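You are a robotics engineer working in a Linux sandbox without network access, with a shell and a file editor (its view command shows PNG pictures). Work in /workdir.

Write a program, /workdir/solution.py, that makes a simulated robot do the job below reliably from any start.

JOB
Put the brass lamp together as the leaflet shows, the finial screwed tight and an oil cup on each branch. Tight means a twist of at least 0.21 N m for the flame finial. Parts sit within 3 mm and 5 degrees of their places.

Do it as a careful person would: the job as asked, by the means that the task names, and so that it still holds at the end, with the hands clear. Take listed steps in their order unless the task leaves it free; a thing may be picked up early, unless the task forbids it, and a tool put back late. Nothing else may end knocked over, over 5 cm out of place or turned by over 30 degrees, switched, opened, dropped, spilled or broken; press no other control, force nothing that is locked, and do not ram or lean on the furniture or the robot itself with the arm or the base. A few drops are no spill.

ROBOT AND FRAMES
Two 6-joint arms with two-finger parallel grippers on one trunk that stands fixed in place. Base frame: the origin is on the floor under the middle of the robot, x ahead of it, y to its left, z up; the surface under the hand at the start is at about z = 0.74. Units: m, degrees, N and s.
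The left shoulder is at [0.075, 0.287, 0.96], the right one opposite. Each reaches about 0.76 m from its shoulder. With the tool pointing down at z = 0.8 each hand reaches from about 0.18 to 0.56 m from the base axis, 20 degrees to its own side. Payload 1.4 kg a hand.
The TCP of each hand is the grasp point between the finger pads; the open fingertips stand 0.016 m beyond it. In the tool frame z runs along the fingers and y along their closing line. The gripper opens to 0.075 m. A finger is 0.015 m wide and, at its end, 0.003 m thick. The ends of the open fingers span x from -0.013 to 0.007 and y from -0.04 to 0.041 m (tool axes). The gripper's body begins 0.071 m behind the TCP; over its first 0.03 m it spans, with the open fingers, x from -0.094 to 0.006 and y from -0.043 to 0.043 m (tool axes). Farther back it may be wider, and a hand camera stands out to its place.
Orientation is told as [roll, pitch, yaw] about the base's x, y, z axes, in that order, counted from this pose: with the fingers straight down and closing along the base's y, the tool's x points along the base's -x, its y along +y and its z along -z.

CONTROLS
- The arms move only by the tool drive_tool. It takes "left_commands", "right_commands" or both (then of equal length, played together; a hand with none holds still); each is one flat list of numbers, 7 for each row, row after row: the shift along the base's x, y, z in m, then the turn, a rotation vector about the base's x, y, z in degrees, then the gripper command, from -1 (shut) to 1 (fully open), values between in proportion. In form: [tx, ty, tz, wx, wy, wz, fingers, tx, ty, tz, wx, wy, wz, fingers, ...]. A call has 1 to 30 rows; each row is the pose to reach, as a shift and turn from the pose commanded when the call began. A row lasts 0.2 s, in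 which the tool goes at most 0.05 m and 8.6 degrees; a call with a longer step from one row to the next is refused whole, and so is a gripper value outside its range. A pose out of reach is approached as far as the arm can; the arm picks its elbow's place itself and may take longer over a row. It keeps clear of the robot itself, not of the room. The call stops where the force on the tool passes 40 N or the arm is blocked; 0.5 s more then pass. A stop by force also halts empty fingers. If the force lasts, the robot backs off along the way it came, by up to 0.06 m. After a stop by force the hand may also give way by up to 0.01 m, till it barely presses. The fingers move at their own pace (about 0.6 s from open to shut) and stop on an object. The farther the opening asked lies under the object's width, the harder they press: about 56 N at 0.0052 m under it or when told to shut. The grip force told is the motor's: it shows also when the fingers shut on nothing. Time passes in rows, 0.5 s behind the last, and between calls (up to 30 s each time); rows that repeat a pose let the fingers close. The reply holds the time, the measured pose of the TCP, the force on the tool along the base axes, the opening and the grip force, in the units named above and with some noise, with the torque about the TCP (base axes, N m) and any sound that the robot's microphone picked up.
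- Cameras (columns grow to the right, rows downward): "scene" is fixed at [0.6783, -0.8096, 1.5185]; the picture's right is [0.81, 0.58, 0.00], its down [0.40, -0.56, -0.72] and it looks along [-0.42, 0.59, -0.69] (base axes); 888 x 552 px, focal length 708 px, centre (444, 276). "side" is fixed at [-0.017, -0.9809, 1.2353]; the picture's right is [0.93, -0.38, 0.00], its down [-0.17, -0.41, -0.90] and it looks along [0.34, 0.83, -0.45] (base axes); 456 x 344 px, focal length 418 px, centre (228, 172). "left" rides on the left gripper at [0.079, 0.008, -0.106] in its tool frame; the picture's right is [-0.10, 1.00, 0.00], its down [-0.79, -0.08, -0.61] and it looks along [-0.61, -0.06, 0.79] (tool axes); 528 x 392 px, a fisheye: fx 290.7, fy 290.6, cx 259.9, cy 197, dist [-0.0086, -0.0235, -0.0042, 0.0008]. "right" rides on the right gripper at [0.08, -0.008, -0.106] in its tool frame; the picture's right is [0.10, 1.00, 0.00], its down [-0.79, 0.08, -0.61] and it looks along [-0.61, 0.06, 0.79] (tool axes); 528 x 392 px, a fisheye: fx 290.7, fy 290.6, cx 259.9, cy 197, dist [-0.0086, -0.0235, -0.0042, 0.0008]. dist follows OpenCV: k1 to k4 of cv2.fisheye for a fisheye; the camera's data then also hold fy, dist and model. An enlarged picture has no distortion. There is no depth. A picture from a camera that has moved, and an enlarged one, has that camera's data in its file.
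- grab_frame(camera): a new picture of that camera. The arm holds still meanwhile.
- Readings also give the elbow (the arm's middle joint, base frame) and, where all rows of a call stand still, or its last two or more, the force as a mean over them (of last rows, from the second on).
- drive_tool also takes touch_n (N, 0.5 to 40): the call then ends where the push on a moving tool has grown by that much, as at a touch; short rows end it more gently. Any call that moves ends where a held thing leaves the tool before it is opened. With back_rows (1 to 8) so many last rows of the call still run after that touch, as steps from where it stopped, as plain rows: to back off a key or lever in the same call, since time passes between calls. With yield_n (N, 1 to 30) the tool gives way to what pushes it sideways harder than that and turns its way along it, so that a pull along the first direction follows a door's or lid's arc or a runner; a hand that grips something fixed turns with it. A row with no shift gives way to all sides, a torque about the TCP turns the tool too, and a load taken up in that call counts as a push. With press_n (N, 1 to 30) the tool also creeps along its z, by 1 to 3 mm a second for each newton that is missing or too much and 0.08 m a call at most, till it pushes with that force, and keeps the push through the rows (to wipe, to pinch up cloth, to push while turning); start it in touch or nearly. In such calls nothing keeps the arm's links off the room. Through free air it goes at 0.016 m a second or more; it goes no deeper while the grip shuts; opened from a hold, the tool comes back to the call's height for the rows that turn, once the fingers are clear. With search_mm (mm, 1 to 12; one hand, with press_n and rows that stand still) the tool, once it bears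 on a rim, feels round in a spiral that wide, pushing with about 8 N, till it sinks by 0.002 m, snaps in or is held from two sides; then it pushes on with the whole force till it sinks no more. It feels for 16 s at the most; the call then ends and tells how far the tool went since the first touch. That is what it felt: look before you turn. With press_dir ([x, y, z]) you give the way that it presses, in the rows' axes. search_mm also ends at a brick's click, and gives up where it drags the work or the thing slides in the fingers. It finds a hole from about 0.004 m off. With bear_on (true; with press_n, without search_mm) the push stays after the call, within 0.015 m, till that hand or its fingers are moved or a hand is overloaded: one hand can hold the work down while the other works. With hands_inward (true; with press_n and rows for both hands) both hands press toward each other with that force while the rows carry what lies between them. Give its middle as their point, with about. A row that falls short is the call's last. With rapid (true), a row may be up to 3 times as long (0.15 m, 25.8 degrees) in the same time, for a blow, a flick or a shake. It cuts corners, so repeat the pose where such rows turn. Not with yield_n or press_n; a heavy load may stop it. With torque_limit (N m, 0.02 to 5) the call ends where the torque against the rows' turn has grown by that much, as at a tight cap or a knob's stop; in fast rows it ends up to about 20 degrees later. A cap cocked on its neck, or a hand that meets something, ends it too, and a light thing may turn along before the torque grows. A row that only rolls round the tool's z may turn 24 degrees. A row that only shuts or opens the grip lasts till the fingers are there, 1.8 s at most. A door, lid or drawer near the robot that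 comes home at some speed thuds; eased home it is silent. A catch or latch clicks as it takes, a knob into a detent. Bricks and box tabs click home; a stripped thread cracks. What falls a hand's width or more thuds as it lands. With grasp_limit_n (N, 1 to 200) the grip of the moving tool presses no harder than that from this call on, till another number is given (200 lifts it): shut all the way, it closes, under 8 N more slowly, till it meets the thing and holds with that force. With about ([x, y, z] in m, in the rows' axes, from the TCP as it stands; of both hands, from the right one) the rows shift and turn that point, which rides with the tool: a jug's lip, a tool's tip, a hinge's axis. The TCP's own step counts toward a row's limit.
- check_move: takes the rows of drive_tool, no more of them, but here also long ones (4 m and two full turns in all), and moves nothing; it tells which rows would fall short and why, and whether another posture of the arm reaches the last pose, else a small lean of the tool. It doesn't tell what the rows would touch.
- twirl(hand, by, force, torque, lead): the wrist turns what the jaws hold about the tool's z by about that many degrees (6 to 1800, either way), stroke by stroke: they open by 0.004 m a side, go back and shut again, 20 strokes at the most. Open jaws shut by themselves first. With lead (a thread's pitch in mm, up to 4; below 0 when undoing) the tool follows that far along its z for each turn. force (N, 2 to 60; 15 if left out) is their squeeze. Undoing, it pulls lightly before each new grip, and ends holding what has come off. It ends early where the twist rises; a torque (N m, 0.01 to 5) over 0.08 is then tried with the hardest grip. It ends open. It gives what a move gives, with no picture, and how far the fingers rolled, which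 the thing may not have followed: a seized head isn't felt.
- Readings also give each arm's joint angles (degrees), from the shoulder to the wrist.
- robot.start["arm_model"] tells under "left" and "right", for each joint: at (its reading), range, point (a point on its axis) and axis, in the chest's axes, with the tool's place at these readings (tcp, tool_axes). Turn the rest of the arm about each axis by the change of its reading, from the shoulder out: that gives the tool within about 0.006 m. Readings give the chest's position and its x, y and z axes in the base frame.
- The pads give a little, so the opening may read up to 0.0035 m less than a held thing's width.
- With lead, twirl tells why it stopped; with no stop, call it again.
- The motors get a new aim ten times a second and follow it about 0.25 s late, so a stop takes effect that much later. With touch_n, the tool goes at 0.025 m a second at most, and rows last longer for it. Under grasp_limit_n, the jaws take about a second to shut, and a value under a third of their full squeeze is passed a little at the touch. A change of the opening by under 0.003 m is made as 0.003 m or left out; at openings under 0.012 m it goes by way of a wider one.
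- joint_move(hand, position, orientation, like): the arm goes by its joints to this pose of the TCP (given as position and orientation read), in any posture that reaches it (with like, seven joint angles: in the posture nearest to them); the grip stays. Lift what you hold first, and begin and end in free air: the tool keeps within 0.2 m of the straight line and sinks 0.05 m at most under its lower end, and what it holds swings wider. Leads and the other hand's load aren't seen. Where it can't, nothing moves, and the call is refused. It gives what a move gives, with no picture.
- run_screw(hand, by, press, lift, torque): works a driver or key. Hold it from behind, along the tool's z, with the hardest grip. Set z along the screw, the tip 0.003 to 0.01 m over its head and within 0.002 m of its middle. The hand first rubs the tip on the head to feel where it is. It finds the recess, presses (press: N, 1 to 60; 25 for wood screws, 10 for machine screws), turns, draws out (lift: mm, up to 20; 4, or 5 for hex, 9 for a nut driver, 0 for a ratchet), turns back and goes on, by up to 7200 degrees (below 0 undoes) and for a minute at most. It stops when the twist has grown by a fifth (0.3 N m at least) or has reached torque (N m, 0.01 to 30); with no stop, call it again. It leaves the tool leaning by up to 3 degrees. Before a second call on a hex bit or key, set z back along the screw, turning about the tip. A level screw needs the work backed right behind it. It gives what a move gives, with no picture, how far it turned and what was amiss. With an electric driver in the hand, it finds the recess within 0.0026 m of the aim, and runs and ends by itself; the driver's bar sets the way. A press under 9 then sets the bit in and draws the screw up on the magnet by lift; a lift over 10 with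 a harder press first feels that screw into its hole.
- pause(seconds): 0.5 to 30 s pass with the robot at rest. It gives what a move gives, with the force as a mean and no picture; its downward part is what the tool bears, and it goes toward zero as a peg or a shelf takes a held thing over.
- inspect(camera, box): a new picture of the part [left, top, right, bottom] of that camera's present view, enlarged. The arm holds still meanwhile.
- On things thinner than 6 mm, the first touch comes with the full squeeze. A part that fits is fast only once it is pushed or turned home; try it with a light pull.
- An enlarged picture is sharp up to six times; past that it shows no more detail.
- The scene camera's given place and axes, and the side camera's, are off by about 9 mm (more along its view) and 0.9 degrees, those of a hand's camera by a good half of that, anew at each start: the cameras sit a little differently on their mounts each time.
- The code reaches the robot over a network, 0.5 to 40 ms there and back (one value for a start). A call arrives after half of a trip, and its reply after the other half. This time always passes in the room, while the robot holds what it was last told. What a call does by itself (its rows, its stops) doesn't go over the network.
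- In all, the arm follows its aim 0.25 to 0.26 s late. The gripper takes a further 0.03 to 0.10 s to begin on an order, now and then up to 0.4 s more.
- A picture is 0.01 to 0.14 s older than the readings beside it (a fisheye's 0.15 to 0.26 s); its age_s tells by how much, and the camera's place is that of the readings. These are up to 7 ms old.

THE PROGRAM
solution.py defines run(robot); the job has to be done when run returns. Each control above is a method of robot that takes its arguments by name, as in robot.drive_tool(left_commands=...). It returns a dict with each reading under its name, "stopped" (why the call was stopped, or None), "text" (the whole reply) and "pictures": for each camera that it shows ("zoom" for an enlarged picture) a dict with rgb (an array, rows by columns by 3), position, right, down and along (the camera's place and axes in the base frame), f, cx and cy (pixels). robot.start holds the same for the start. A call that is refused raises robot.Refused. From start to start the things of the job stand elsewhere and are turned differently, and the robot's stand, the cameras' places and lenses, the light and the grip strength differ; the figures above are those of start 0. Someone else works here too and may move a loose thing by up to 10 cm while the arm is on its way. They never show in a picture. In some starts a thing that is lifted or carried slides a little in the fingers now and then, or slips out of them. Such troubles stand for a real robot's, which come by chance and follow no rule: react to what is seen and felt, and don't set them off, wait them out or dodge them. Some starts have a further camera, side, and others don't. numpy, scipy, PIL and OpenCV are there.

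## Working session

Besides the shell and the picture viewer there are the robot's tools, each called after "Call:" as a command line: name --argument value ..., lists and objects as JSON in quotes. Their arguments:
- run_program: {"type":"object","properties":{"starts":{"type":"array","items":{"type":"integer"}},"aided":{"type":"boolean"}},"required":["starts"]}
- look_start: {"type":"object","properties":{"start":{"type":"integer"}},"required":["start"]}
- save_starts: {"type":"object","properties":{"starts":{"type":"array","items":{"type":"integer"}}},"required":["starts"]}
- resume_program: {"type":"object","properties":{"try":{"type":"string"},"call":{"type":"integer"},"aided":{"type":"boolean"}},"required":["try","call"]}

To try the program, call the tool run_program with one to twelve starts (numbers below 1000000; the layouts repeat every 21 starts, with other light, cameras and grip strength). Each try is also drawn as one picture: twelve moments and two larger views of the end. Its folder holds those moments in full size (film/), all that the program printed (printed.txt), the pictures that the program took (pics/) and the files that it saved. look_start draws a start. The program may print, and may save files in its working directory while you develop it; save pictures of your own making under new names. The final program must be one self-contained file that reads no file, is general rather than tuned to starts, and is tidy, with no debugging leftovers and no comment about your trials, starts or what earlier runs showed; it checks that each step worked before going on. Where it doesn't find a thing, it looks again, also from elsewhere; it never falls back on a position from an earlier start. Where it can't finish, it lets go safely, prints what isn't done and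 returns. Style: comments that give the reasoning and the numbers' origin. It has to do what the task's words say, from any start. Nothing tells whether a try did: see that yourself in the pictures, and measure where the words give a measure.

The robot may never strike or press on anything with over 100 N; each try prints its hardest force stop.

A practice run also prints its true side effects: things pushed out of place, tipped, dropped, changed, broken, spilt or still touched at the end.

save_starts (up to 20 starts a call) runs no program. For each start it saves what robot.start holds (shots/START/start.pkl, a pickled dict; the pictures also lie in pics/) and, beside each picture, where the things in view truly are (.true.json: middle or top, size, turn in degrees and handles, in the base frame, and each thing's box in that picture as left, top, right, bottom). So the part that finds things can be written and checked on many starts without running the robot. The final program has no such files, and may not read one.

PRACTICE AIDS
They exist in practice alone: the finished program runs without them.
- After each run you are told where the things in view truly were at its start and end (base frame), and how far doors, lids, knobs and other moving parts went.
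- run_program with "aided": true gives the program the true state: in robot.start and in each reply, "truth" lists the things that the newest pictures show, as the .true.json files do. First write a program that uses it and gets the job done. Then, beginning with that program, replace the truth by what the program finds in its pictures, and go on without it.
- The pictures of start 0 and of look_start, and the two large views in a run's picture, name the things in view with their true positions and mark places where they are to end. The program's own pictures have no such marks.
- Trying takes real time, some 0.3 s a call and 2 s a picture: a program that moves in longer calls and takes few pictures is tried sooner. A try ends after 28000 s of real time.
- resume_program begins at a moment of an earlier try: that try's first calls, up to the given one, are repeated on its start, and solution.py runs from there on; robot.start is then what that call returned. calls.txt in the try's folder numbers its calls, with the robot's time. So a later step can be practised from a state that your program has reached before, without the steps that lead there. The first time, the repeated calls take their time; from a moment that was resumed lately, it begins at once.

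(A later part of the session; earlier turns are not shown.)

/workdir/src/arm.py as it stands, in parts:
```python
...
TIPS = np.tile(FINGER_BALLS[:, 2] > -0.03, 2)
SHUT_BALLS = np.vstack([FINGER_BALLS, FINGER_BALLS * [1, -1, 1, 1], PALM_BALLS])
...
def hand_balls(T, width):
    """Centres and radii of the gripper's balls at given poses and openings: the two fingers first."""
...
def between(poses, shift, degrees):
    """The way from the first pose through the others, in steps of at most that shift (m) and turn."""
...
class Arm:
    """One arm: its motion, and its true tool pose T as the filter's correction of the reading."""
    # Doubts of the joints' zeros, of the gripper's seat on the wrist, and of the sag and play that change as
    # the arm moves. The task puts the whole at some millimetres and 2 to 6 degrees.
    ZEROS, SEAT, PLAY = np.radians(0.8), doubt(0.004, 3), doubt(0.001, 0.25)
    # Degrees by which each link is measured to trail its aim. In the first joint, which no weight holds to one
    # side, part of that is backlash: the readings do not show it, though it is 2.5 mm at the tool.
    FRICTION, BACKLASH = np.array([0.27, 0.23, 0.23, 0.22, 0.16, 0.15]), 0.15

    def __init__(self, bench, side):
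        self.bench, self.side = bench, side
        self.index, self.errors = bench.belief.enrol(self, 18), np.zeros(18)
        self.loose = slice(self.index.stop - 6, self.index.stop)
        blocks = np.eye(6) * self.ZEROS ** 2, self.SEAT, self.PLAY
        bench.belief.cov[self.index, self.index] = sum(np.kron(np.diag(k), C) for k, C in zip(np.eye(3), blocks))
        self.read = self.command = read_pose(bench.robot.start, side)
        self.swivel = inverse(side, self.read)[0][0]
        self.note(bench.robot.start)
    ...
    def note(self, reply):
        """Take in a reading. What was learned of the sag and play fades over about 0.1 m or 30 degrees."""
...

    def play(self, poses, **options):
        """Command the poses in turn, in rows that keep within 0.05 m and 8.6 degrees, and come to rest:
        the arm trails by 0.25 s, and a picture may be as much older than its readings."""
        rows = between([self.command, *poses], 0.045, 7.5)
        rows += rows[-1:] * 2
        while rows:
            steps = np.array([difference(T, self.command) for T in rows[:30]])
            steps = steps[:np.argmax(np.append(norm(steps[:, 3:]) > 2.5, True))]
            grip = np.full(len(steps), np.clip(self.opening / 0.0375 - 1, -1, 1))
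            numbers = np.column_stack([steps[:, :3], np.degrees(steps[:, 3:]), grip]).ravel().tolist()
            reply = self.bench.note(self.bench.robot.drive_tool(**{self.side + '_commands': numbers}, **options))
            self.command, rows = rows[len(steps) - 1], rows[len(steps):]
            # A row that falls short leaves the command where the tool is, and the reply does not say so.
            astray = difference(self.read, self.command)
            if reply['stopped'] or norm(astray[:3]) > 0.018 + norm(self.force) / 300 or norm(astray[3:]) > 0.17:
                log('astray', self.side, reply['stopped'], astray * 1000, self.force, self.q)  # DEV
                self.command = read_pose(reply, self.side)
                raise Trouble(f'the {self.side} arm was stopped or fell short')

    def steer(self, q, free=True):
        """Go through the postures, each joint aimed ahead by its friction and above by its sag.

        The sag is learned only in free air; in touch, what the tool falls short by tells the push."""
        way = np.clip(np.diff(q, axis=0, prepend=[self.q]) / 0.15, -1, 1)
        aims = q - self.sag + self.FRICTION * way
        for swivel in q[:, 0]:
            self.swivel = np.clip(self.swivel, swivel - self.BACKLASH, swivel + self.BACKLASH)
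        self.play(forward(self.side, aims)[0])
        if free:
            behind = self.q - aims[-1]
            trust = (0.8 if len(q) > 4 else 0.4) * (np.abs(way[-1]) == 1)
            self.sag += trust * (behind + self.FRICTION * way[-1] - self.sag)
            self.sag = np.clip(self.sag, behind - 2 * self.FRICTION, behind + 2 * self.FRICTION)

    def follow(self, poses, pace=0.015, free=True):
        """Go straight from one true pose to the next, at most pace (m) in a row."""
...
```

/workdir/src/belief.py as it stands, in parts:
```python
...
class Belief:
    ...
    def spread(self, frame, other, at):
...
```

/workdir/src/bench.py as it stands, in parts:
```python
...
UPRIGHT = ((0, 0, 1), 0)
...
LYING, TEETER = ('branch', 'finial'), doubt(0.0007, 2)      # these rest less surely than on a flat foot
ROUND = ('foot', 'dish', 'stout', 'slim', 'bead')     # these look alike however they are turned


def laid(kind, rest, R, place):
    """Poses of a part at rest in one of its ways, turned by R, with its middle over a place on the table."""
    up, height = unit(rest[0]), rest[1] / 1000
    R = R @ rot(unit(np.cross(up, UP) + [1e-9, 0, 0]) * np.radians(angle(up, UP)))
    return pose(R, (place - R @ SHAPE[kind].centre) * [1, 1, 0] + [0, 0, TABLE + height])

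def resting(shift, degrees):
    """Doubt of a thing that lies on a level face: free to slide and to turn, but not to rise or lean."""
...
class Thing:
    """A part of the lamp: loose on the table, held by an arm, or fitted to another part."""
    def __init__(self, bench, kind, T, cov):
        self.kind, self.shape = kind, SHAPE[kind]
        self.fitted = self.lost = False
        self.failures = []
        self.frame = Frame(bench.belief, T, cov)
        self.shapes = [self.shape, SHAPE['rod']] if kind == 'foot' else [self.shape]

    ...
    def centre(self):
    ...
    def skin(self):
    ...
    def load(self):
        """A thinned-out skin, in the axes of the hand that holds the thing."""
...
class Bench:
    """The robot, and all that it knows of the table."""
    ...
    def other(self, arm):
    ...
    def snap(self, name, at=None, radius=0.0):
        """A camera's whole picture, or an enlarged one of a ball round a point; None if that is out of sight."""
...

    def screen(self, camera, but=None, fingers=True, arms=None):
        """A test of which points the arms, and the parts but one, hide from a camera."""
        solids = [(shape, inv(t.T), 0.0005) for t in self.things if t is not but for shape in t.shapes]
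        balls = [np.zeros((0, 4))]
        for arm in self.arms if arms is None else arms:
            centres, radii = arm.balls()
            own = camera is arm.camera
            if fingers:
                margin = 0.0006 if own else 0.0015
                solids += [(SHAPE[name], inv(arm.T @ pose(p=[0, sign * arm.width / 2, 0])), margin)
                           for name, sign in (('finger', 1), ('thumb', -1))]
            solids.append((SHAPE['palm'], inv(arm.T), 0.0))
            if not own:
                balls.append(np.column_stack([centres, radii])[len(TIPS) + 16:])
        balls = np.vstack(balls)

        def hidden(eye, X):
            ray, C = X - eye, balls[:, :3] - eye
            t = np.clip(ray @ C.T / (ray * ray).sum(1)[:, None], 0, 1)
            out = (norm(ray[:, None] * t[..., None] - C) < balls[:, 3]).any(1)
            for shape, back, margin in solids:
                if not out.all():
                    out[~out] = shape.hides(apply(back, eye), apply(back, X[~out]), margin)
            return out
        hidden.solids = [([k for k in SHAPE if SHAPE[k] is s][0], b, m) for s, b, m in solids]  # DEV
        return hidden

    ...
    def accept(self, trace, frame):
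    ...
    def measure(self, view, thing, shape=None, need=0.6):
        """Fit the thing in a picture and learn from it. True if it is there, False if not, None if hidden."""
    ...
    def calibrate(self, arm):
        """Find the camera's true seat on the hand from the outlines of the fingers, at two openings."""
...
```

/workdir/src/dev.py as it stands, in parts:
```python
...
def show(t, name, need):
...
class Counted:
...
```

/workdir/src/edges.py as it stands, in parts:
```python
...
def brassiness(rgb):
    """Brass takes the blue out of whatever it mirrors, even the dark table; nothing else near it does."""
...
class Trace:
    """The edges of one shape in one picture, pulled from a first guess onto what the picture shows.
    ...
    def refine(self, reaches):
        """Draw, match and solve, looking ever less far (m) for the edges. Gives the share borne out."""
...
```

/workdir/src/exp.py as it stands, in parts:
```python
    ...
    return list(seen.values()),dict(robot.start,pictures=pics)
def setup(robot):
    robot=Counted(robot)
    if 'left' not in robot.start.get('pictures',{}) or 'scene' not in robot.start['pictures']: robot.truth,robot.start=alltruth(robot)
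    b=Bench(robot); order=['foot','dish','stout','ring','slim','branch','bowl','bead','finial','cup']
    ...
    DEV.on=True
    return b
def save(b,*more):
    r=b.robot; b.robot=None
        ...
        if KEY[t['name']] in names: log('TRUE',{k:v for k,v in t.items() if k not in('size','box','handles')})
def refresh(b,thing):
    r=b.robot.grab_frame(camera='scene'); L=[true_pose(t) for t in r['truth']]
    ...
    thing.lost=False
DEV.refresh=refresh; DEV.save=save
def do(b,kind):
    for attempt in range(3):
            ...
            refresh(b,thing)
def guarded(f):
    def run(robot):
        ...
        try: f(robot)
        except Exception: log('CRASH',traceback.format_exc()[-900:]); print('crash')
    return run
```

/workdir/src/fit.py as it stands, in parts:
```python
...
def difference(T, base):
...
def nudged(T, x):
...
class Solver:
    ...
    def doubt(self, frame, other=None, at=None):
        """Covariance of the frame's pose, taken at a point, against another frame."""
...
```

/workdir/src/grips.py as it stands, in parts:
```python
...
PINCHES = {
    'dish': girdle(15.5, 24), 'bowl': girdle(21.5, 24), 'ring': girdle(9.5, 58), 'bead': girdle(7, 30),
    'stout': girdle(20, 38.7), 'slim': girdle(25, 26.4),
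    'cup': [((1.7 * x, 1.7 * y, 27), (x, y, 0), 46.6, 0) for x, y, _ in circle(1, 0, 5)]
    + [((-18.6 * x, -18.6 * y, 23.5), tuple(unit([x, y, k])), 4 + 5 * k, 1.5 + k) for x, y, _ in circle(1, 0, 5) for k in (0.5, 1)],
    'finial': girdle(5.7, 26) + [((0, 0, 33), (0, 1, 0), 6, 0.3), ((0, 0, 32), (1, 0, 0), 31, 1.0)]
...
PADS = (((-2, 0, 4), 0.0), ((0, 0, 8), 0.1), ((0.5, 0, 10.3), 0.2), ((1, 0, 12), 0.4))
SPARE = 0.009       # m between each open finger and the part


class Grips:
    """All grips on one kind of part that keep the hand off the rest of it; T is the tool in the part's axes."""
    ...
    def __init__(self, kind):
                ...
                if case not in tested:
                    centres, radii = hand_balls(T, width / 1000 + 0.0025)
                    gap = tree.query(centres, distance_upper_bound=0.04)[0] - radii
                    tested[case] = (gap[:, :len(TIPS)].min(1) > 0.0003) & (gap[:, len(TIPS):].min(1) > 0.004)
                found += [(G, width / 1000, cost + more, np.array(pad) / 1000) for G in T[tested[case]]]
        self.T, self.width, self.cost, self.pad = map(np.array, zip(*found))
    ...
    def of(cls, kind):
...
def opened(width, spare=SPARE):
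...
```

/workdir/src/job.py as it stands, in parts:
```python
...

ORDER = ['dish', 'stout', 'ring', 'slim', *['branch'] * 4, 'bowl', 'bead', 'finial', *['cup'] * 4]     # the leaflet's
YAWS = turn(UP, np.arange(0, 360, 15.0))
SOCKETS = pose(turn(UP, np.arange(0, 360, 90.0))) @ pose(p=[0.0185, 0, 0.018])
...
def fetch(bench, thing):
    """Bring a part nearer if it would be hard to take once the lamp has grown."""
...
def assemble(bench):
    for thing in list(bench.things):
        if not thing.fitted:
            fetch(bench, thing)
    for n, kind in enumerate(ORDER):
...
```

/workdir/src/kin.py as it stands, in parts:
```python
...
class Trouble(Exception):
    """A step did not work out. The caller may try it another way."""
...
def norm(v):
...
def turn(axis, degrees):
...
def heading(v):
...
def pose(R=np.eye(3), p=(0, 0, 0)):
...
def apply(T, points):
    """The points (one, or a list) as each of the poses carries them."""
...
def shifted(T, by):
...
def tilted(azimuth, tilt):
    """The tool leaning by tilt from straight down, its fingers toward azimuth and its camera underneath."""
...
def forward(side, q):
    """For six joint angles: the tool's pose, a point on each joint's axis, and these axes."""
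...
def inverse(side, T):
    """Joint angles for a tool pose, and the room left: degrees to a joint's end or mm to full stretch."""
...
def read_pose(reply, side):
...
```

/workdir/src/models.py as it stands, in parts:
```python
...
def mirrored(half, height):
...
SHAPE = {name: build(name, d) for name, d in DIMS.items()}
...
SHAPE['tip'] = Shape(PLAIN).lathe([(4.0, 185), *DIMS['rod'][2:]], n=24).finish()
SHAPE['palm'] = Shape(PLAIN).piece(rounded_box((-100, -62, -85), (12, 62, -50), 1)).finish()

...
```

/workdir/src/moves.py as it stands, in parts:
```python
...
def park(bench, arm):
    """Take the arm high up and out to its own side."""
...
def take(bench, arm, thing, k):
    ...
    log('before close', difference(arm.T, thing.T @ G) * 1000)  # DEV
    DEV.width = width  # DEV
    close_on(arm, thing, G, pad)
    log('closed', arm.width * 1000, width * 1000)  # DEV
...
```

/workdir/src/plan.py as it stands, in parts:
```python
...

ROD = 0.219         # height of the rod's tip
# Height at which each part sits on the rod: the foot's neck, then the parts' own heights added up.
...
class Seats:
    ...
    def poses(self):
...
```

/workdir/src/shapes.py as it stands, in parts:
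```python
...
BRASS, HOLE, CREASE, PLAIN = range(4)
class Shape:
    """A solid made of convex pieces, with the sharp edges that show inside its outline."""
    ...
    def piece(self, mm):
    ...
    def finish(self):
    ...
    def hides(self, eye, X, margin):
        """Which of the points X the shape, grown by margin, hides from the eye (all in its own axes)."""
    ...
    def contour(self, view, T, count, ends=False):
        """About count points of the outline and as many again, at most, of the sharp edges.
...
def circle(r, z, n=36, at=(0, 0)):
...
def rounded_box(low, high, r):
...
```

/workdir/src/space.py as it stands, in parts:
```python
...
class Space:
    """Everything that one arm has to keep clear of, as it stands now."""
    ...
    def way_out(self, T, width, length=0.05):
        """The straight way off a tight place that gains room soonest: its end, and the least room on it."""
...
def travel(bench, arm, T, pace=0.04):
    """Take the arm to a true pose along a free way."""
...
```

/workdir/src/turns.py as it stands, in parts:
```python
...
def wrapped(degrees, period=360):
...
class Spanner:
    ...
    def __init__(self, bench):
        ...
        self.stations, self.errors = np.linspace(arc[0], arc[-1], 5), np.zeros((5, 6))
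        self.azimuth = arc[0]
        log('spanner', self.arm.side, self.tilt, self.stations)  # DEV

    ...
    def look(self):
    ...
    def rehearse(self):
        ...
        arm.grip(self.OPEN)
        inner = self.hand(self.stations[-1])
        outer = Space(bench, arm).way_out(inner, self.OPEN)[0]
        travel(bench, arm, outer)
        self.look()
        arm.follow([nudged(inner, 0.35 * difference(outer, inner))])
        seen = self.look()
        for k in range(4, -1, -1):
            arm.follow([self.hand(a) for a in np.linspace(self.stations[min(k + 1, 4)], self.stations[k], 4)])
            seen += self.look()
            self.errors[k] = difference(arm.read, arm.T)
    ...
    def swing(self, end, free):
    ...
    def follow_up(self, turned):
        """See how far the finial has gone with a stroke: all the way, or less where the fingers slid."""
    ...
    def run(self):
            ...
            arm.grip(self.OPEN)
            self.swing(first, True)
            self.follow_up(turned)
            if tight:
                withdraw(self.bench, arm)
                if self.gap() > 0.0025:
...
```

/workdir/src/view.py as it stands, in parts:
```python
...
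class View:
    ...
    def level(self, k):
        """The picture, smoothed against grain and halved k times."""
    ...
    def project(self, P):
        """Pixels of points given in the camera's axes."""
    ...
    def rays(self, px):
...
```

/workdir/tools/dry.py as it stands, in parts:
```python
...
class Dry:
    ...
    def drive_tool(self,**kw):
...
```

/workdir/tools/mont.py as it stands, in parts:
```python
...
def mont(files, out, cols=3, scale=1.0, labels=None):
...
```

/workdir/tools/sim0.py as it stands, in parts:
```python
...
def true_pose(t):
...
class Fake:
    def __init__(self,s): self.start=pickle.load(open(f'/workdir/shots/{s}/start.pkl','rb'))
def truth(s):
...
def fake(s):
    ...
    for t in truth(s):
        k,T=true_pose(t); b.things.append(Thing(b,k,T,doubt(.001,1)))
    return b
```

```bash
cd /workdir/src; python3 - <<'E'
s=open('arm.py').read()
a=s.index("    def play(self"); b=s.index("    def steer(self")
s=s[:a]+'''    def send(self, rows, **options):
        """One call of the drive, through the poses."""
        robot, steps = self.bench.robot, np.array([difference(T, self.command) for T in rows])
        grip = np.full(len(rows), np.clip(self.opening / 0.0375 - 1, -1, 1))
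        order = {self.side + '_commands': np.column_stack([steps[:, :3], np.degrees(steps[:, 3:]), grip]).ravel().tolist()}
        # A row that falls short would move the commanded pose without a word, so the robot is asked first.
        if np.abs(steps).max() > 0.005 and any('short' in key for key in robot.check_move(**order)):
            log('SHORT', robot.last['text'], len(rows), self.q, inverse(self.side, rows[-1]))  # DEV
            raise Trouble(f'the {self.side} arm would fall short')
        reply = self.bench.note(robot.drive_tool(**order, **options))
        self.command = forward(self.side, self.q - self.sag)[0] if reply['stopped'] else rows[-1]
        if reply['stopped']:
            raise Trouble(f'the {self.side} arm was stopped: {reply["stopped"]}')

    def play(self, poses, **options):
        """Command the poses in turn, in rows that keep within 0.05 m and 8.6 degrees, and come to rest:
        the arm trails by 0.25 s, and a picture may be as much older than its readings."""
        rows = between([self.command, *poses], 0.045, 7.5)
        rows += rows[-1:] * 2
        while rows:
            turns = [norm(difference(T, self.command)[3:]) for T in rows[:30]]
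            count = np.argmax(np.append(turns, np.inf) > 2.5)
            self.send(rows[:count], **options)
            rows = rows[count:]
        for _ in range(2):
            behind = difference(self.read, self.command)
            if norm(behind[:3]) < 0.018 and norm(behind[3:]) < 0.1:
                return
            log('astray', self.side, behind * 1000, self.force, self.q)  # DEV
            self.send([self.command] * 5)
        raise Trouble(f'the {self.side} arm is held up')

'''+s[b:]
s=s.replace('''            self.sag = np.clip(self.sag, behind - 2 * self.FRICTION, behind + 2 * self.FRICTION)
''','''            self.sag = np.clip(np.clip(self.sag, behind - 2 * self.FRICTION, behind + 2 * self.FRICTION), -self.SAG, self.SAG)
''')
s=s.replace('''0.16, 0.15]), 0.15
''','''0.16, 0.15]), 0.15
    SAG = np.array([0.5, 1.3, 1.3, 2.5, 1.5, 0.8])      # the most that a part's weight bends each joint
''')
open('arm.py','w').write(s)

s=open('grips.py').read()
s=s.replace('''                    centres, radii = hand_balls(T, width / 1000 + 0.0025)
                    gap = tree.query(centres, distance_upper_bound=0.04)[0] - radii
                    tested[case] = (gap[:, :len(TIPS)].min(1) > 0.0003) & (gap[:, len(TIPS):].min(1) > 0.004)
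''','''                    shut, wide = (tree.query(hand_balls(*hand)[0], distance_upper_bound=0.04)[0] - SHUT_BALLS[:, 3]
                                  for hand in ((T, width / 1000 + 0.0025), (T @ COMING, opened(width / 1000))))
                    tested[case] = ((shut[:, :len(TIPS)].min(1) > 0.0003) & (shut[:, len(TIPS):].min(1) > 0.004)
                                    & (wide.min((0, 2)) > 0.0025))
''')
s=s.replace('''SPARE = 0.009       # m between each open finger and the part
''','''SPARE = 0.009       # m between each open finger and the part
COMING = pose(p=np.outer([0, 0.01], -UP))[:, None]      # the open hand at the part, and on its way there
''')
open('grips.py','w').write(s)

s=open('moves.py').read()
s=s.replace('''    DEV.width = width  # DEV
    close_on''','''    if norm(difference(arm.T, thing.T @ G)[:3]) > 0.005:
        raise Trouble(f'the fingers do not get round the {thing.kind}')
    DEV.width = width  # DEV
    close_on''')
open('moves.py','w').write(s)

s=open('turns.py').read()
s=s.replace('''        inner = self.hand(self.stations[-1])
        outer = Space(bench, arm).way_out(inner, self.OPEN)[0]
        travel(bench, arm, outer)
        self.look()
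        arm.follow([nudged(inner, 0.35 * difference(outer, inner))])
        seen = self.look()
        for k in range(4, -1, -1):
            arm.follow([self.hand(a) for a in np.linspace(self.stations[min(k + 1, 4)], self.stations[k], 4)])
''','''        ways = [Space(bench, arm).way_out(T, self.OPEN) for T in self.hand(self.stations)]
        door = np.argmax([min(room, 0.005) + 0.0001 * k for k, (_, room) in enumerate(ways)])
        at, outer = self.stations[door], ways[door][0]
        travel(bench, arm, outer)
        self.look()
        arm.follow([nudged(self.hand(at), 0.35 * difference(outer, self.hand(at)))])
        seen = self.look()
        for k in range(4, -1, -1):
            arm.follow(self.hand(np.linspace(at, self.stations[k], int(abs(at - self.stations[k]) / 8) + 2)))
            at = self.stations[k]
''')
s=s.replace('''            self.swing(first, True)
            self.follow_up(turned)
            if tight:
''','''            self.swing(self.door if tight else first, True)
            self.follow_up(turned)
            if tight:
''')
s=s.replace("        at, outer = self.stations[door], ways[door][0]\n","        at = self.door = self.stations[door]\n        outer = ways[door][0]\n")
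s=s.replace("        self.azimuth = arc[0]\n","        self.azimuth = self.door = arc[0]\n")
open('turns.py','w').write(s)

s=open('models.py').read()
s=s.replace('''SHAPE['palm'] =''','''# Two things that are only in the way: the wooden block, and the leaflet, an A3 sheet that leans back by 30 degrees.
SHAPE['block'] = Shape(PLAIN).piece(rounded_box((-46.5, -93, 0), (46.5, 93, 18), 0.3)).finish()
SHAPE['leaflet'] = Shape(PLAIN).piece(rounded_box((0, -210, 4), (4, 210, 301), 0.3) @ turn([0, 1, 0], 30).T).finish()
SHAPE['palm'] =''')
open('models.py','w').write(s)
E
cd ../tools; python3 - <<'E'
from sim0 import *
for k in PINCHES: g=Grips.of(k); print(k,len(g.T),{(round(w*1000),):int((g.width==w).sum()) for w in set(g.width)})
for x,y,z,az,t in [(0.30,0.10,1.03,-25,10),(0.33,0.40,1.03,20,8),(0.47,0.22,1.04,0,20),(0.30,0.10,1.03,-25,20),(.33,.15,1.02,-20,15),(.3,.45,1.02,35,10),(.45,.2,1.02,0,25),(.45,.45,1.02,15,25)]:
    print(inverse('left',pose(tilted(az,t),[x,y,z])))
E
```

```text
dish 924 {(24,): 924}
bowl 1128 {(24,): 1128}
ring 3456 {(58,): 3456}
bead 3456 {(30,): 3456}
stout 3456 {(39,): 3456}
slim 3456 {(26,): 3456}
cup 2059 {(47,): 1440, (6,): 306, (9,): 313}
finial 4382 {(28,): 398, (31,): 288, (26,): 3278, (6,): 170}
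branch 1586 {(12,): 82, (20,): 251, (18,): 138, (15,): 229, (10,): 425, (24,): 28}
(array([39.2, 10.4, 80.8, 79.1, 92.4, 14. ]), np.float64(8.943414847190382))
(array([-20.3,   6.8,  85.1,  80.1,  90. ,  -0.3]), np.float64(7.882080215343947))
(array([11.5, 27.2, 56.6, 76.6, 93.9, 10.8]), np.float64(11.433838021443492))
(array([40.6,  1.1, 91.9, 67.7, 95.3, 14.7]), np.float64(20.298756221514566))
(array([29.1,  4.4, 90.1, 70.6, 92.3,  8.8]), np.float64(17.37906447239719))
(array([-32.2,   3.4,  91.1,  75.5,  90.5,   2.8]), np.float64(12.451755646805381))
(array([15.5, 16.4, 77.5, 62. , 96.5, 14.1]), np.float64(26.020870927672327))
(array([-21.5,  19.7,  73.2,  62.3,  87.3,  -5.9]), np.float64(25.68787696992799))
```

```bash
cd /workdir/src; cat > finding.py <<'E'
from moves import *


# --- Finding things ------------------------------------------------------------------------------------------

AREA = np.array([[0.15, -0.85], [0.9, 0.85]])       # the part of the table that is searched
BAND = 0.004        # m: the strip round an outline that tells what a thing stands against


def on_level(view, px, height=0.0):
    """Where the rays of the pixels come down to that height over the table."""
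    C = view.camera.T
    d = view.rays(px) @ C[:3, :3].T
    return C[:3, 3] + d * ((TABLE + height - C[2, 3]) / np.minimum(d[..., 2], -0.05))[..., None]


def pixels(view, points):
    return view.project(apply(inv(view.camera.T), points))


def sample(image, px):
    """The image's values at the pixels; outside it, zero."""
    x, y = np.moveaxis(np.rint(px).astype(int), -1, 0)
    h, w = image.shape
    return image[np.clip(y, 0, h - 1), np.clip(x, 0, w - 1)] * ((x >= 0) & (x < w) & (y >= 0) & (y < h))


def tints(rgb):
    """How brassy, how red and how light a colour is, as logarithms, so that light and cast only shift them."""
    return np.stack([brassiness(rgb), np.log((rgb[..., 0] + 5) / (rgb[..., 1] + 5)), np.log(rgb[..., 1] + 5)])


class Chart:
    """What a picture shows where, going by its colours against those of the table."""

    def __init__(self, bench, view, table=None):
        self.bench, self.view = bench, view
        colours = tints(view.level(0))
        if table is None:
            X = np.array([(x, y, TABLE) for x in np.arange(0.33, 0.65, 0.01) for y in np.arange(-0.6, 0.6, 0.01)])
            px = pixels(view, X[~bench.screen(view.camera)(view.camera.T[:3, 3], X)])
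            found = np.array([sample(c, px) for c in colours])
            table = np.median(np.c_[found[:, found[2] > 3], [0.08, 0.3, 4]], axis=1)
        self.table = table
        yellow, red, light = colours - table[:, None, None]
        # Measured against the table: brass is 0.6 yellower, the block 0.15 yellower and as much less red.
        self.brass, self.white = yellow > 0.3, (light > 0.55) & (yellow < 0.2)
        self.wood = np.clip(np.minimum(2 * yellow, yellow - red), -0.1, 0.3) * ~self.brass * ~self.white

    def open(self, step, margin=0.0025):
        """The pixels whose rays reach the table clear of the arms and of all things found, tried at every step-th."""
        view = self.view
        X = on_level(view, np.stack(np.meshgrid(np.arange(0, view.w, step), np.arange(0, view.h, step)), -1) + step // 2)
        free = ((X[..., :2] > AREA[0]) & (X[..., :2] < AREA[1])).all(-1)
        hidden = self.bench.screen(view.camera, self.bench.loose('block')[0], margin=margin)
        free[free] = np.concatenate([~hidden(view.camera.T[:3, 3], part) for part in np.array_split(X[free], 16)])
        return np.repeat(np.repeat(free, step, 0), step, 1)[:view.h, :view.w]


def stencils(kind):
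    """Groups of points on and round the block or the leaflet, each with the colour it should or should not have."""
    def patch(xs, ys, z):
        return np.array([(x, y, z) for x in xs for y in ys]) / 1000

    if kind == 'block':
        across, along = np.linspace(-36, 36, 4), np.linspace(-82, 82, 7)
        return [(patch(across, along, 18), 'wood', 4)] + [(patch(*side, 9), 'wood', -1) for s in (1, -1)
                                                          for side in (([62 * s], along), (across, [108 * s]))]
    lean, along, up = turn([0, 1, 0], 30), np.linspace(-190, 190, 9), (20, 50, 90)
    return [(np.vstack([patch([0], along, z) for z in (20, 70, 140, 210, 280)]) @ lean.T, 'white', 1.5),
            (patch([-20], along, 0), 'white', -0.7), (patch([0], along, 20) @ lean.T, 'white', 0.5),
            *((np.vstack([patch([0], [232 * s], z) for z in up]) @ lean.T, 'white', -0.25) for s in (1, -1))]


def find_fixture(bench, chart, thing):
    """Try the block or the leaflet at all places and turns, and fit its edges at the best few."""
    view, free = chart.view, chart.open(6, 0.0005)
    places = np.array([(x, y, TABLE) for x in np.arange(0.25, 0.9, 0.012) for y in np.arange(-0.6, 0.6, 0.012)])
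    poses = pose(turn(UP, np.arange(-90, 90, 9.0) / (1 if thing.kind == 'block' else 2.25))[:, None], places).reshape(-1, 4, 4)
    for count in (1, 99):       # the first group alone sorts out most
        score = 0
        for points, colour, weight in stencils(thing.kind)[:count]:
            image = getattr(chart, colour) * free
            score = score + weight * np.concatenate([sample(image, pixels(view, apply(part, points))).mean(1)
                                                     for part in np.array_split(poses, 40)])
        poses = poses[np.argsort(-score)[:4000]]
    starts = [poses[0]]
    for T in poses[:300]:
        if len(starts) < 3 and all(norm(T[:3, 3] - S[:3, 3]) > 0.025 for S in starts):
            starts.append(T)
    log('fixture', thing.kind, score.max(), poses[0][:3, 3] * 100, heading(poses[0][:3, 0]))  # DEV
    return settle_on(bench, view, [(thing, T, resting(0.008, 4), 0) for T in starts], 0.55)


def settle_on(bench, view, guesses, need):
    """Fit each guess (thing, pose, doubt, bonus) and keep the best, if it is good enough."""
    best, before = (need, None), [(thing, thing.T) for thing, *_ in guesses]
    for thing, T, cov, bonus in guesses:
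        thing.frame.put(T, cov)
        # The guess is made from this very picture, so the camera's own doubt matters only for the table's place.
        table = bench.belief.spread(thing.frame, view.camera, T[:3, 3])
        trace = Trace(view, view.camera.T, thing.shape, T, table, bench.screen(view.camera, thing))
        if trace.refine((0.012, 0.006, 0.003) if thing.kind in FIXTURES else (0.005, 0.003)) > need - 0.25:
            trace.refine((0.002, 0.001))
        if trace.share > 0.45 and trace.worth + bonus > best[0]:
            best = trace.worth + bonus, thing, trace, cov
        log('      guess', thing.kind, T[2, :3], heading(T[:3, 0]), bonus, trace.worth, trace.share)  # DEV
    for thing, T in before:
        thing.frame.put(T, resting(0.01, 10))
    if best[1]:
        _, thing, trace, cov = best
        show(trace, thing.kind + '!', 0)  # DEV
        thing.frame.put(trace.guess, cov + resting(0.1, 0))
        bench.accept(trace, thing.frame)
        thing.lost = False
        DEV.found(bench, thing, view)  # DEV
    return bool(best[1])


def identify(bench, chart, at):
    """Tell which lost part makes the brass round a point of an enlarged picture, by its outline, and place it."""
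    view, found = chart.view, []
    scale = norm(at - view.camera.T[:3, 3]) / view.f / 0.0012        # shrunk to 1.2 mm a pixel
    image = cv2.resize((2 * chart.brass - 1).astype(np.float32) * chart.open(6), None, fx=scale, fy=scale, interpolation=cv2.INTER_AREA)
    pad, middle = 70, pixels(view, at)
    image, band = np.pad(image, pad), np.ones((2 * int(BAND / 0.0012) + 1,) * 2, np.uint8)
    for kind in {thing.kind for thing in bench.things if thing.lost} - set(FIXTURES):
        thing = min((t for t in bench.things if t.lost and t.kind == kind), key=lambda t: norm(t.centre - at))
        shape, mine = thing.shape, []
        for rest in RESTS[kind] + FALLEN.get(kind, []) * thing.seen:
            period = 360 if abs(rest[0][2]) < 1 or kind in LYING else SYMMETRY.get(kind, 1)
            for R in turn(UP, np.arange(0, period, 12.0)):
                height = apply(laid(kind, rest, R, at), shape.centre)[2] - TABLE
                px = pixels(view, apply(laid(kind, rest, R, on_level(view, middle, height)), shape.pts)) * scale
                corner = px.min(0) - len(band)
                px = ((px - corner) * 16).astype(np.int32)
                inside = np.zeros(px.max(0)[::-1] // 16 + len(band), np.uint8)
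                for hull in shape.hulls:
                    cv2.fillConvexPoly(inside, cv2.convexHull(px[hull]), 1, cv2.LINE_8, 4)
                around = cv2.dilate(inside, band) - inside
                if all(np.less(inside.shape, image.shape)):
                    kernel = (inside / inside.sum() - 0.6 * around / around.sum()).astype(np.float32)
                    _, score, _, place = cv2.minMaxLoc(cv2.matchTemplate(image, kernel, cv2.TM_CCORR))
                    place = on_level(view, middle + (np.array(place) - pad - corner) / scale, height)
                    loose = rest != UPRIGHT
                    cov = resting(0.003, 6 * (period > 1)) + doubt(0.0015, 5) * loose
                    mine.append((thing, laid(kind, rest, R, place), cov, 0.3 * (score - 1.5)))
        found += sorted(mine, key=lambda guess: -guess[3])[:8]
    found = sorted(found, key=lambda guess: -guess[3])[:16]
    return settle_on(bench, view, [guess for guess in found if guess[3] > max(found[0][3] - 0.1, -0.22)], 0.62)


def review(bench, chart):
    """Give up as lost any loose part that should show in the picture and does not."""
    view = chart.view
    for thing in bench.things:
        if not (thing.lost or thing.fitted or thing.kind in FIXTURES or thing.frame.parent):
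            X = thing.skin()[::10]
            px = pixels(view, X)
            shown = sample(view.rgb.max(2), px) > 0
            shown[shown] = ~bench.screen(view.camera, thing, margin=0.004)(view.camera.T[:3, 3], X[shown])
            thing.lost = shown.mean() > 0.6 and sample(chart.brass, px[shown]).mean() < 0.3
            if thing.lost: log('MISSING', thing.kind, view.name, thing.centre * 100)  # DEV


def survey(bench, camera):
    """Look for all lost things in one camera's view."""
    view = bench.snap(camera)
    known = [thing for thing in bench.things if not thing.lost and thing.kind not in FIXTURES]
    marks = 0
    for thing in sorted(known, key=lambda t: (t.kind != 'foot', -t.shape.radius)):     # these correct the camera
        marks += marks < 5 and bool(bench.measure(view, thing, need=0.65))
    log('SURVEY', camera, marks)  # DEV
    chart = Chart(bench, view)
    if marks > 1:
        review(bench, chart)
    for kind in FIXTURES:
        thing = bench.loose(kind)[0]
        find_fixture(bench, chart, thing) if thing.lost else bench.measure(view, thing)
    left = chart.brass & chart.open(3)
    for _ in range(30):
        count, labels, stats, middles = cv2.connectedComponentsWithStats(left.astype(np.uint8))
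        at = on_level(view, middles, 0.012)
        size = norm(at - view.camera.T[:3, 3]) / view.f
        area = stats[:, 4] * size ** 2 * (np.arange(count) > 0)
        k = area.argmax()
        if area[k] < 0.00015 or not any(t.lost and t.kind not in FIXTURES for t in bench.things):
            return
        blob = labels == k
        around = (cv2.dilate(blob.astype(np.uint8), np.ones((9, 9))) > 0) & ~blob
        # Brass with white all round it is printed on the leaflet, or lies beyond the table.
        zoom = chart.white[around].mean() < 0.5 and bench.snap(camera, at[k], norm(stats[k, 2:4]) * size[k] / 2 + 0.012)
        log('   blob', at[k] * 100, area[k] * 1e6, bool(zoom))  # DEV
        if zoom and identify(bench, Chart(bench, zoom, chart.table), at[k]):
            x, y = np.nonzero(left.T)
            left[y, x] = ~bench.screen(view.camera, bench.loose('block')[0], margin=0.0025)(
                view.camera.T[:3, 3], on_level(view, np.column_stack([x, y])))
        else:
            left &= ~blob


# Poses of the left hand from which its camera overlooks the table: x, y, azimuth and tilt. They are
# 0.28 m over the table, so 0.06 m over the rod, and at the right they are mirrored.
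LOOKOUTS = [(0.32, 0.13, -20, 15), (0.31, 0.45, 30, 12), (0.46, 0.2, 0, 22), (0.45, 0.47, 15, 20), (0.24, 0.25, -50, 12)]


def look_from(bench, arm, x, y, azimuth, tilt):
    s = -MIRROR[arm.side]
    park(bench, bench.other(arm))
    arm.grip(0.075)
    travel(bench, arm, pose(tilted(azimuth * s, tilt), [x, y * s, 1.02]))
    survey(bench, arm.side)


def find_all(bench):
    """Find whatever is lost: in the fixed cameras' views, then from ever more places with the hands' cameras."""
    def lost():
        return [thing for thing in bench.things if thing.lost]

    if lost():
        for arm in bench.arms:
            park(bench, arm)
    looks = [lambda name=name: survey(bench, name) for name in bench.fixed]
    arms = sorted(bench.arms, key=lambda arm: sum(norm(SHOULDER[arm.side] - thing.centre) for thing in lost()))
    looks += [lambda arm=arm, place=place: look_from(bench, arm, *place) for place in LOOKOUTS for arm in arms]
    for look in looks + looks[:len(bench.fixed)]:
        if lost():
            look()
    if lost():
        raise Trouble('not found: ' + ', '.join(thing.kind for thing in lost()))


def get_ready(bench):
    """Raise the hands, calibrate their cameras, and find all things. Till then the hands keep above the rod."""
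    kinds = ['foot', *ORDER, *FIXTURES]
    bench.things = [Thing(bench, kind, pose(p=[0.45, 0, 0]), resting(0.1, 0)) for kind in kinds]
    for arm in bench.arms:
        arm.follow([shifted(arm.T, 0.03 * UP)])
    for arm in bench.arms:
        park(bench, arm)
    for arm in bench.arms:
        bench.calibrate(arm)
    for name in bench.fixed:
        survey(bench, name)
    for arm in bench.arms:
        look_from(bench, arm, *LOOKOUTS[0])
    find_all(bench)
    bench.loose('foot')[0].fitted = True
    bench.ground = ConvexHull([thing.centre[:2] for thing in bench.things if thing.kind not in FIXTURES]).equations
E
cd ../tools; python3 - <<'E'
from sim0 import *
for s in range(40):
    st=pickle.load(open(f'/workdir/shots/{s}/start.pkl','rb')); f=[t for t in truth(s) if 'foot' in t['name']][0]['centre']
    o=[]
    for a in SIDES:
        T=read_pose(st,a); c,r=hand_balls(T,.075); R=np.array(f)*[1,1,0]+np.outer(np.linspace(.8,.959,20),UP)
        o.append((round(T[2,3],3),round(float((norm(c[:,None]-R)-r[:,None]).min()),3),[round(float(inverse(a,shifted(T,h*UP))[1])) for h in(0,.03,.06)]))
    if s<21 and (min(o[0][1],o[1][1])<.06 or min(o[0][2]+o[1][2])<3): print(s,*[str(x).replace('np.float64','') for x in o])
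E
```

```text
0 ((1.012), 0.162, [4, -4, -12]) ((0.965), 0.072, [15, 8, 1])
1 ((0.965), 0.111, [12, 4, -3]) ((0.964), 0.194, [14, 7, -1])
2 ((0.963), 0.11, [15, 8, 1]) ((0.963), 0.157, [14, 7, 0])
3 ((0.966), 0.12, [12, 5, -2]) ((0.964), 0.124, [16, 9, 3])
4 ((0.962), 0.421, [17, 10, 3]) ((0.963), 0.154, [14, 7, 0])
5 ((0.965), 0.155, [15, 8, 1]) ((0.964), 0.199, [13, 6, -1])
6 ((0.964), 0.165, [14, 7, 0]) ((0.963), 0.069, [14, 7, 0])
7 ((0.964), 0.184, [16, 9, 2]) ((0.963), 0.124, [13, 6, -1])
8 ((1.023), 0.213, [1, -6, -14]) ((1.009), 0.15, [4, -4, -12])
9 ((0.965), 0.095, [12, 5, -3]) ((0.964), 0.087, [17, 10, 3])
10 ((1.011), 0.194, [4, -3, -12]) ((0.964), 0.125, [14, 7, 0])
11 ((0.965), 0.112, [15, 8, 1]) ((1.005), 0.442, [7, 0, -7])
12 ((0.963), 0.16, [15, 8, 1]) ((0.963), 0.096, [13, 6, -2])
13 ((0.964), 0.159, [14, 7, 0]) ((0.983), 0.422, [12, 5, -2])
14 ((1.001), 0.158, [7, 0, -8]) ((1.006), 0.145, [5, -2, -10])
15 ((0.99), 0.171, [11, 4, -3]) ((0.958), 0.435, [17, 10, 3])
16 ((0.964), 0.17, [13, 6, -2]) ((0.963), 0.072, [14, 8, 0])
17 ((0.964), 0.159, [14, 7, 0]) ((0.963), 0.186, [14, 7, -1])
18 ((1.015), 0.175, [4, -4, -11]) ((0.964), 0.168, [13, 7, -1])
19 ((0.961), 0.583, [16, 9, 2]) ((0.964), 0.07, [16, 9, 2])
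20 ((1.004), 0.464, [8, 1, -7]) ((0.963), 0.405, [17, 10, 3])
```

```bash
cd /workdir/src; python3 - <<'E'
s=open('bench.py').read()
s=s.replace('''ROUND = ('foot', 'dish', 'stout', 'slim', 'bead')     # these look alike however they are turned
''','''ROUND = ('foot', 'dish', 'stout', 'slim', 'bead')     # these look alike however they are turned
SYMMETRY = {'ring': 90, 'bowl': 72, 'cup': 72}        # and these after so many degrees
# How a part may come to lie after a fall, worked out from its shape.
FALLEN = {'dish': [((0, 0, -1), 20)], 'bowl': [((0, 0, -1), 26)], 'ring': [((0, 0, -1), 18), ((1, 0, 0), 29)],
          'stout': [((1, 0, 0), 19.4), ((0.9, 0, 0.45), 9.5), ((0.9, 0, -0.45), 27.4)], 'slim': [((1, 0, 0), 13.2)],
          'bead': [((1, 0, 0), 14.9)], 'cup': [((0, 0, -1), 28), ((0.95, 0, 0.31), 12)], 'finial': [UPRIGHT, ((0, 0.98, -0.2), 13)]}
FIXTURES = ('leaflet', 'block')
''')
s=s.replace('''        self.fitted = self.lost = False
''','''        self.fitted, self.seen, self.lost = False, False, True
''')
s=s.replace("def screen(self, camera, but=None, fingers=True, arms=None):","def screen(self, camera, but=None, fingers=True, arms=None, margin=0.0005):")
s=s.replace("solids = [(shape, inv(t.T), 0.0005) for t in self.things if t is not but for shape in t.shapes]","solids = [(shape, inv(t.T), margin) for t in self.things if t is not but and not t.lost for shape in t.shapes]")
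s=s.replace('''                margin = 0.0006 if own else 0.0015
                solids += [(SHAPE[name], inv(arm.T @ pose(p=[0, sign * arm.width / 2, 0])), margin)''','''                solids += [(SHAPE[name], inv(arm.T @ pose(p=[0, sign * arm.width / 2, 0])), margin + 0.001 * (not own))''')
s=s.replace('''            for shape, back, margin in solids:
                if not out.all():
                    out[~out] = shape.hides(apply(back, eye), apply(back, X[~out]), margin)''','''            for shape, back, grown in solids:
                if not out.all():
                    out[~out] = shape.hides(apply(back, eye), apply(back, X[~out]), grown)''')
open('bench.py','w').write(s)

s=open('plan.py').read()
s=s.replace("ROD = 0.219 ","ORDER = ['dish', 'stout', 'ring', 'slim', *['branch'] * 4, 'bowl', 'bead', 'finial', *['cup'] * 4]     # the leaflet's\nROD = 0.219 ")
open('plan.py','w').write(s)
s=open('job.py').read()
s=s.replace("ORDER = ['dish', 'stout', 'ring', 'slim', *['branch'] * 4, 'bowl', 'bead', 'finial', *['cup'] * 4]     # the leaflet's\n","")
s=s.replace('''    for thing in list(bench.things):
        if not thing.fitted:
            fetch(bench, thing)''','''    for thing in bench.things:
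        if thing.kind in ORDER and not thing.fitted:
            fetch(bench, thing)''')
open('job.py','w').write(s)

s=open('finding.py').read()
s=s.replace('''    for arm in bench.arms:
        arm.follow([shifted(arm.T, 0.03 * UP)])
''','''    for arm in bench.arms:
        lean = turn(np.cross(arm.T[:3, 3] - SHOULDER[arm.side], UP), 15)
        arm.follow([pose(lean @ arm.T[:3, :3], [*arm.T[:2, 3], 1.02])])
    bench.clutter = np.array([(x, y, TABLE + ROD) for x in np.arange(0.2, 0.8, 0.02) for y in np.arange(-0.7, 0.7, 0.02)])
''')
s=s.replace('''    bench.loose('foot')[0].fitted = True
''','''    bench.loose('foot')[0].fitted, bench.clutter = True, np.zeros((0, 3))
    for thing in bench.things:
        thing.seen = True
''')
open('finding.py','w').write(s)

s=open('exp.py').read()
a=s.index("def setup(robot):"); b=s.index("def save(b")
s=s[:a]+'''def compare_truth(b,thing,truth):
    L=[true_pose(t) for t in truth]
    if not L or thing.kind in FIXTURES: return 'at %s %.0f'%(thing.T[:3,3]*100,heading(thing.T[:3,0]))
    k,T=min(L,key=lambda x:norm(apply(x[1],SHAPE[x[0]].centre)-thing.centre))
    per=1 if k in ROUND else SYMMETRY.get(k,360)
    d=(thing.centre-apply(T,SHAPE[k].centre))*1000; yaw=wrapped(heading(thing.T[:3,0])-heading(T[:3,0]),per)
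    return '%s d %s yaw %.0f up %s true %s'%('ok' if k==thing.kind and norm(d)<30 else 'WRONG '+k,d,yaw,thing.T[2,:3],T[2,:3])
def found(b,thing,view): log('FOUND',thing.kind,view.name,compare_truth(b,thing,b.robot.last.get('truth',[])))
DEV.found=found
def setup(robot):
    b=Bench(Counted(robot)); get_ready(b); return b
def audit(b):
    seen={}
    for c in b.cameras:
        for t in b.robot.grab_frame(camera=c).get('truth',[]): seen[tuple(t['centre'])]=t
    for t in b.things: log('AUDIT',t.kind,'LOST' if t.lost else compare_truth(b,t,list(seen.values())))
'''+s[b:]
a=s.index("def refresh(b"); b=s.index("def guarded(f)")
s=s[:a]+"DEV.save=save\n"+s[b:]
s=s.replace("print('crash')\n","print('crash')\n        import resource; log('END',time.process_time(),time.time()-DEV.t0,resource.getrusage(0).ru_maxrss>>10)\n")
open('exp.py','w').write(s)
s=open('../tools/sim0.py').read()
s=s.replace("k,T=true_pose(t); b.things.append(Thing(b,k,T,doubt(.001,1)))","k,T=true_pose(t); b.things.append(Thing(b,k,T,doubt(.001,1))); b.things[-1].lost=False")
open('../tools/sim0.py','w').write(s)
E
cd ../tools; cat > t10.py <<'E'
"""Fixtures in the start pictures."""
from sim0 import *
import exp, dev
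DEV.on=False; DEV.found=lambda *a:None
ims=[]
for s in map(int,sys.argv[1:]):
    out=[]
    for n in ('scene','side'):
        b=Bench(Fake(s)); b.things=[Thing(b,k,pose(p=[.45,0,0]),resting(.1,0)) for k in FIXTURES]
        v=b.lenses[n]; v.camera=b.cameras[n]; v.name=n; t0=time.time()
        c=Chart(b,v); im=v.rgb[:,:,::-1].copy()
        for t in b.things:
            ok=find_fixture(b,c,t); out.append('%s %s'%(t.kind[:2],exp.compare_truth(b,t,[]) if ok else '-'))
            if ok:
                for p in b.trace(v,t).shape.contour(v,inv(v.camera.T)@t.T,100)[1]: cv2.circle(im,tuple(np.rint(p).astype(int)),1,(0,255,0),-1)
        ims.append(cv2.resize(im,(444,300)))
    print(s,'%.1f'%(time.time()-t0),*out,flush=True)
mont(ims,'/workdir/v/m.png',4)
E
python3 t10.py 0 1 2 3 5 8
```

```text
0 0.8 le at [56.6 18.3 74. ] 3 bl at [ 33.6 -30.9  74. ] -0 le at [60.  15.7 74. ] 4 bl at [41.1 27.1 74. ] 0
1 0.7 le at [78.6 17.2 74. ] 7 bl at [ 55.9 -16.7  74. ] -0 le at [26.1 -3.6 74. ] -15 bl at [ 54. -18.  74.] 11
2 0.7 le at [69.6 29.  74. ] -3 bl at [ 35.  -20.7  74. ] -56 le at [65.9 33.8 74. ] -1 bl at [48.8 -6.6 74. ] -7
3 0.9 le at [67.7  5.4 74. ] -0 bl at [ 44.3 -31.8  74. ] 5 le at [69.1  2.  74. ] -1 bl at [ 77.4 -52.   74. ] 45
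5 0.9 le at [70.8 37.4 74. ] 7 bl at [ 50.2 -12.2  74. ] 1 le at [69.  28.8 74. ] 8 bl at [40.2 48.9 74. ] -74
8 1.0 le at [75.7  8.3 74. ] 2 bl at [ 51.8 -23.1  74. ] 2 le at [74.8 15.8 74. ] 2 bl at [43.  20.5 74. ] 80
```

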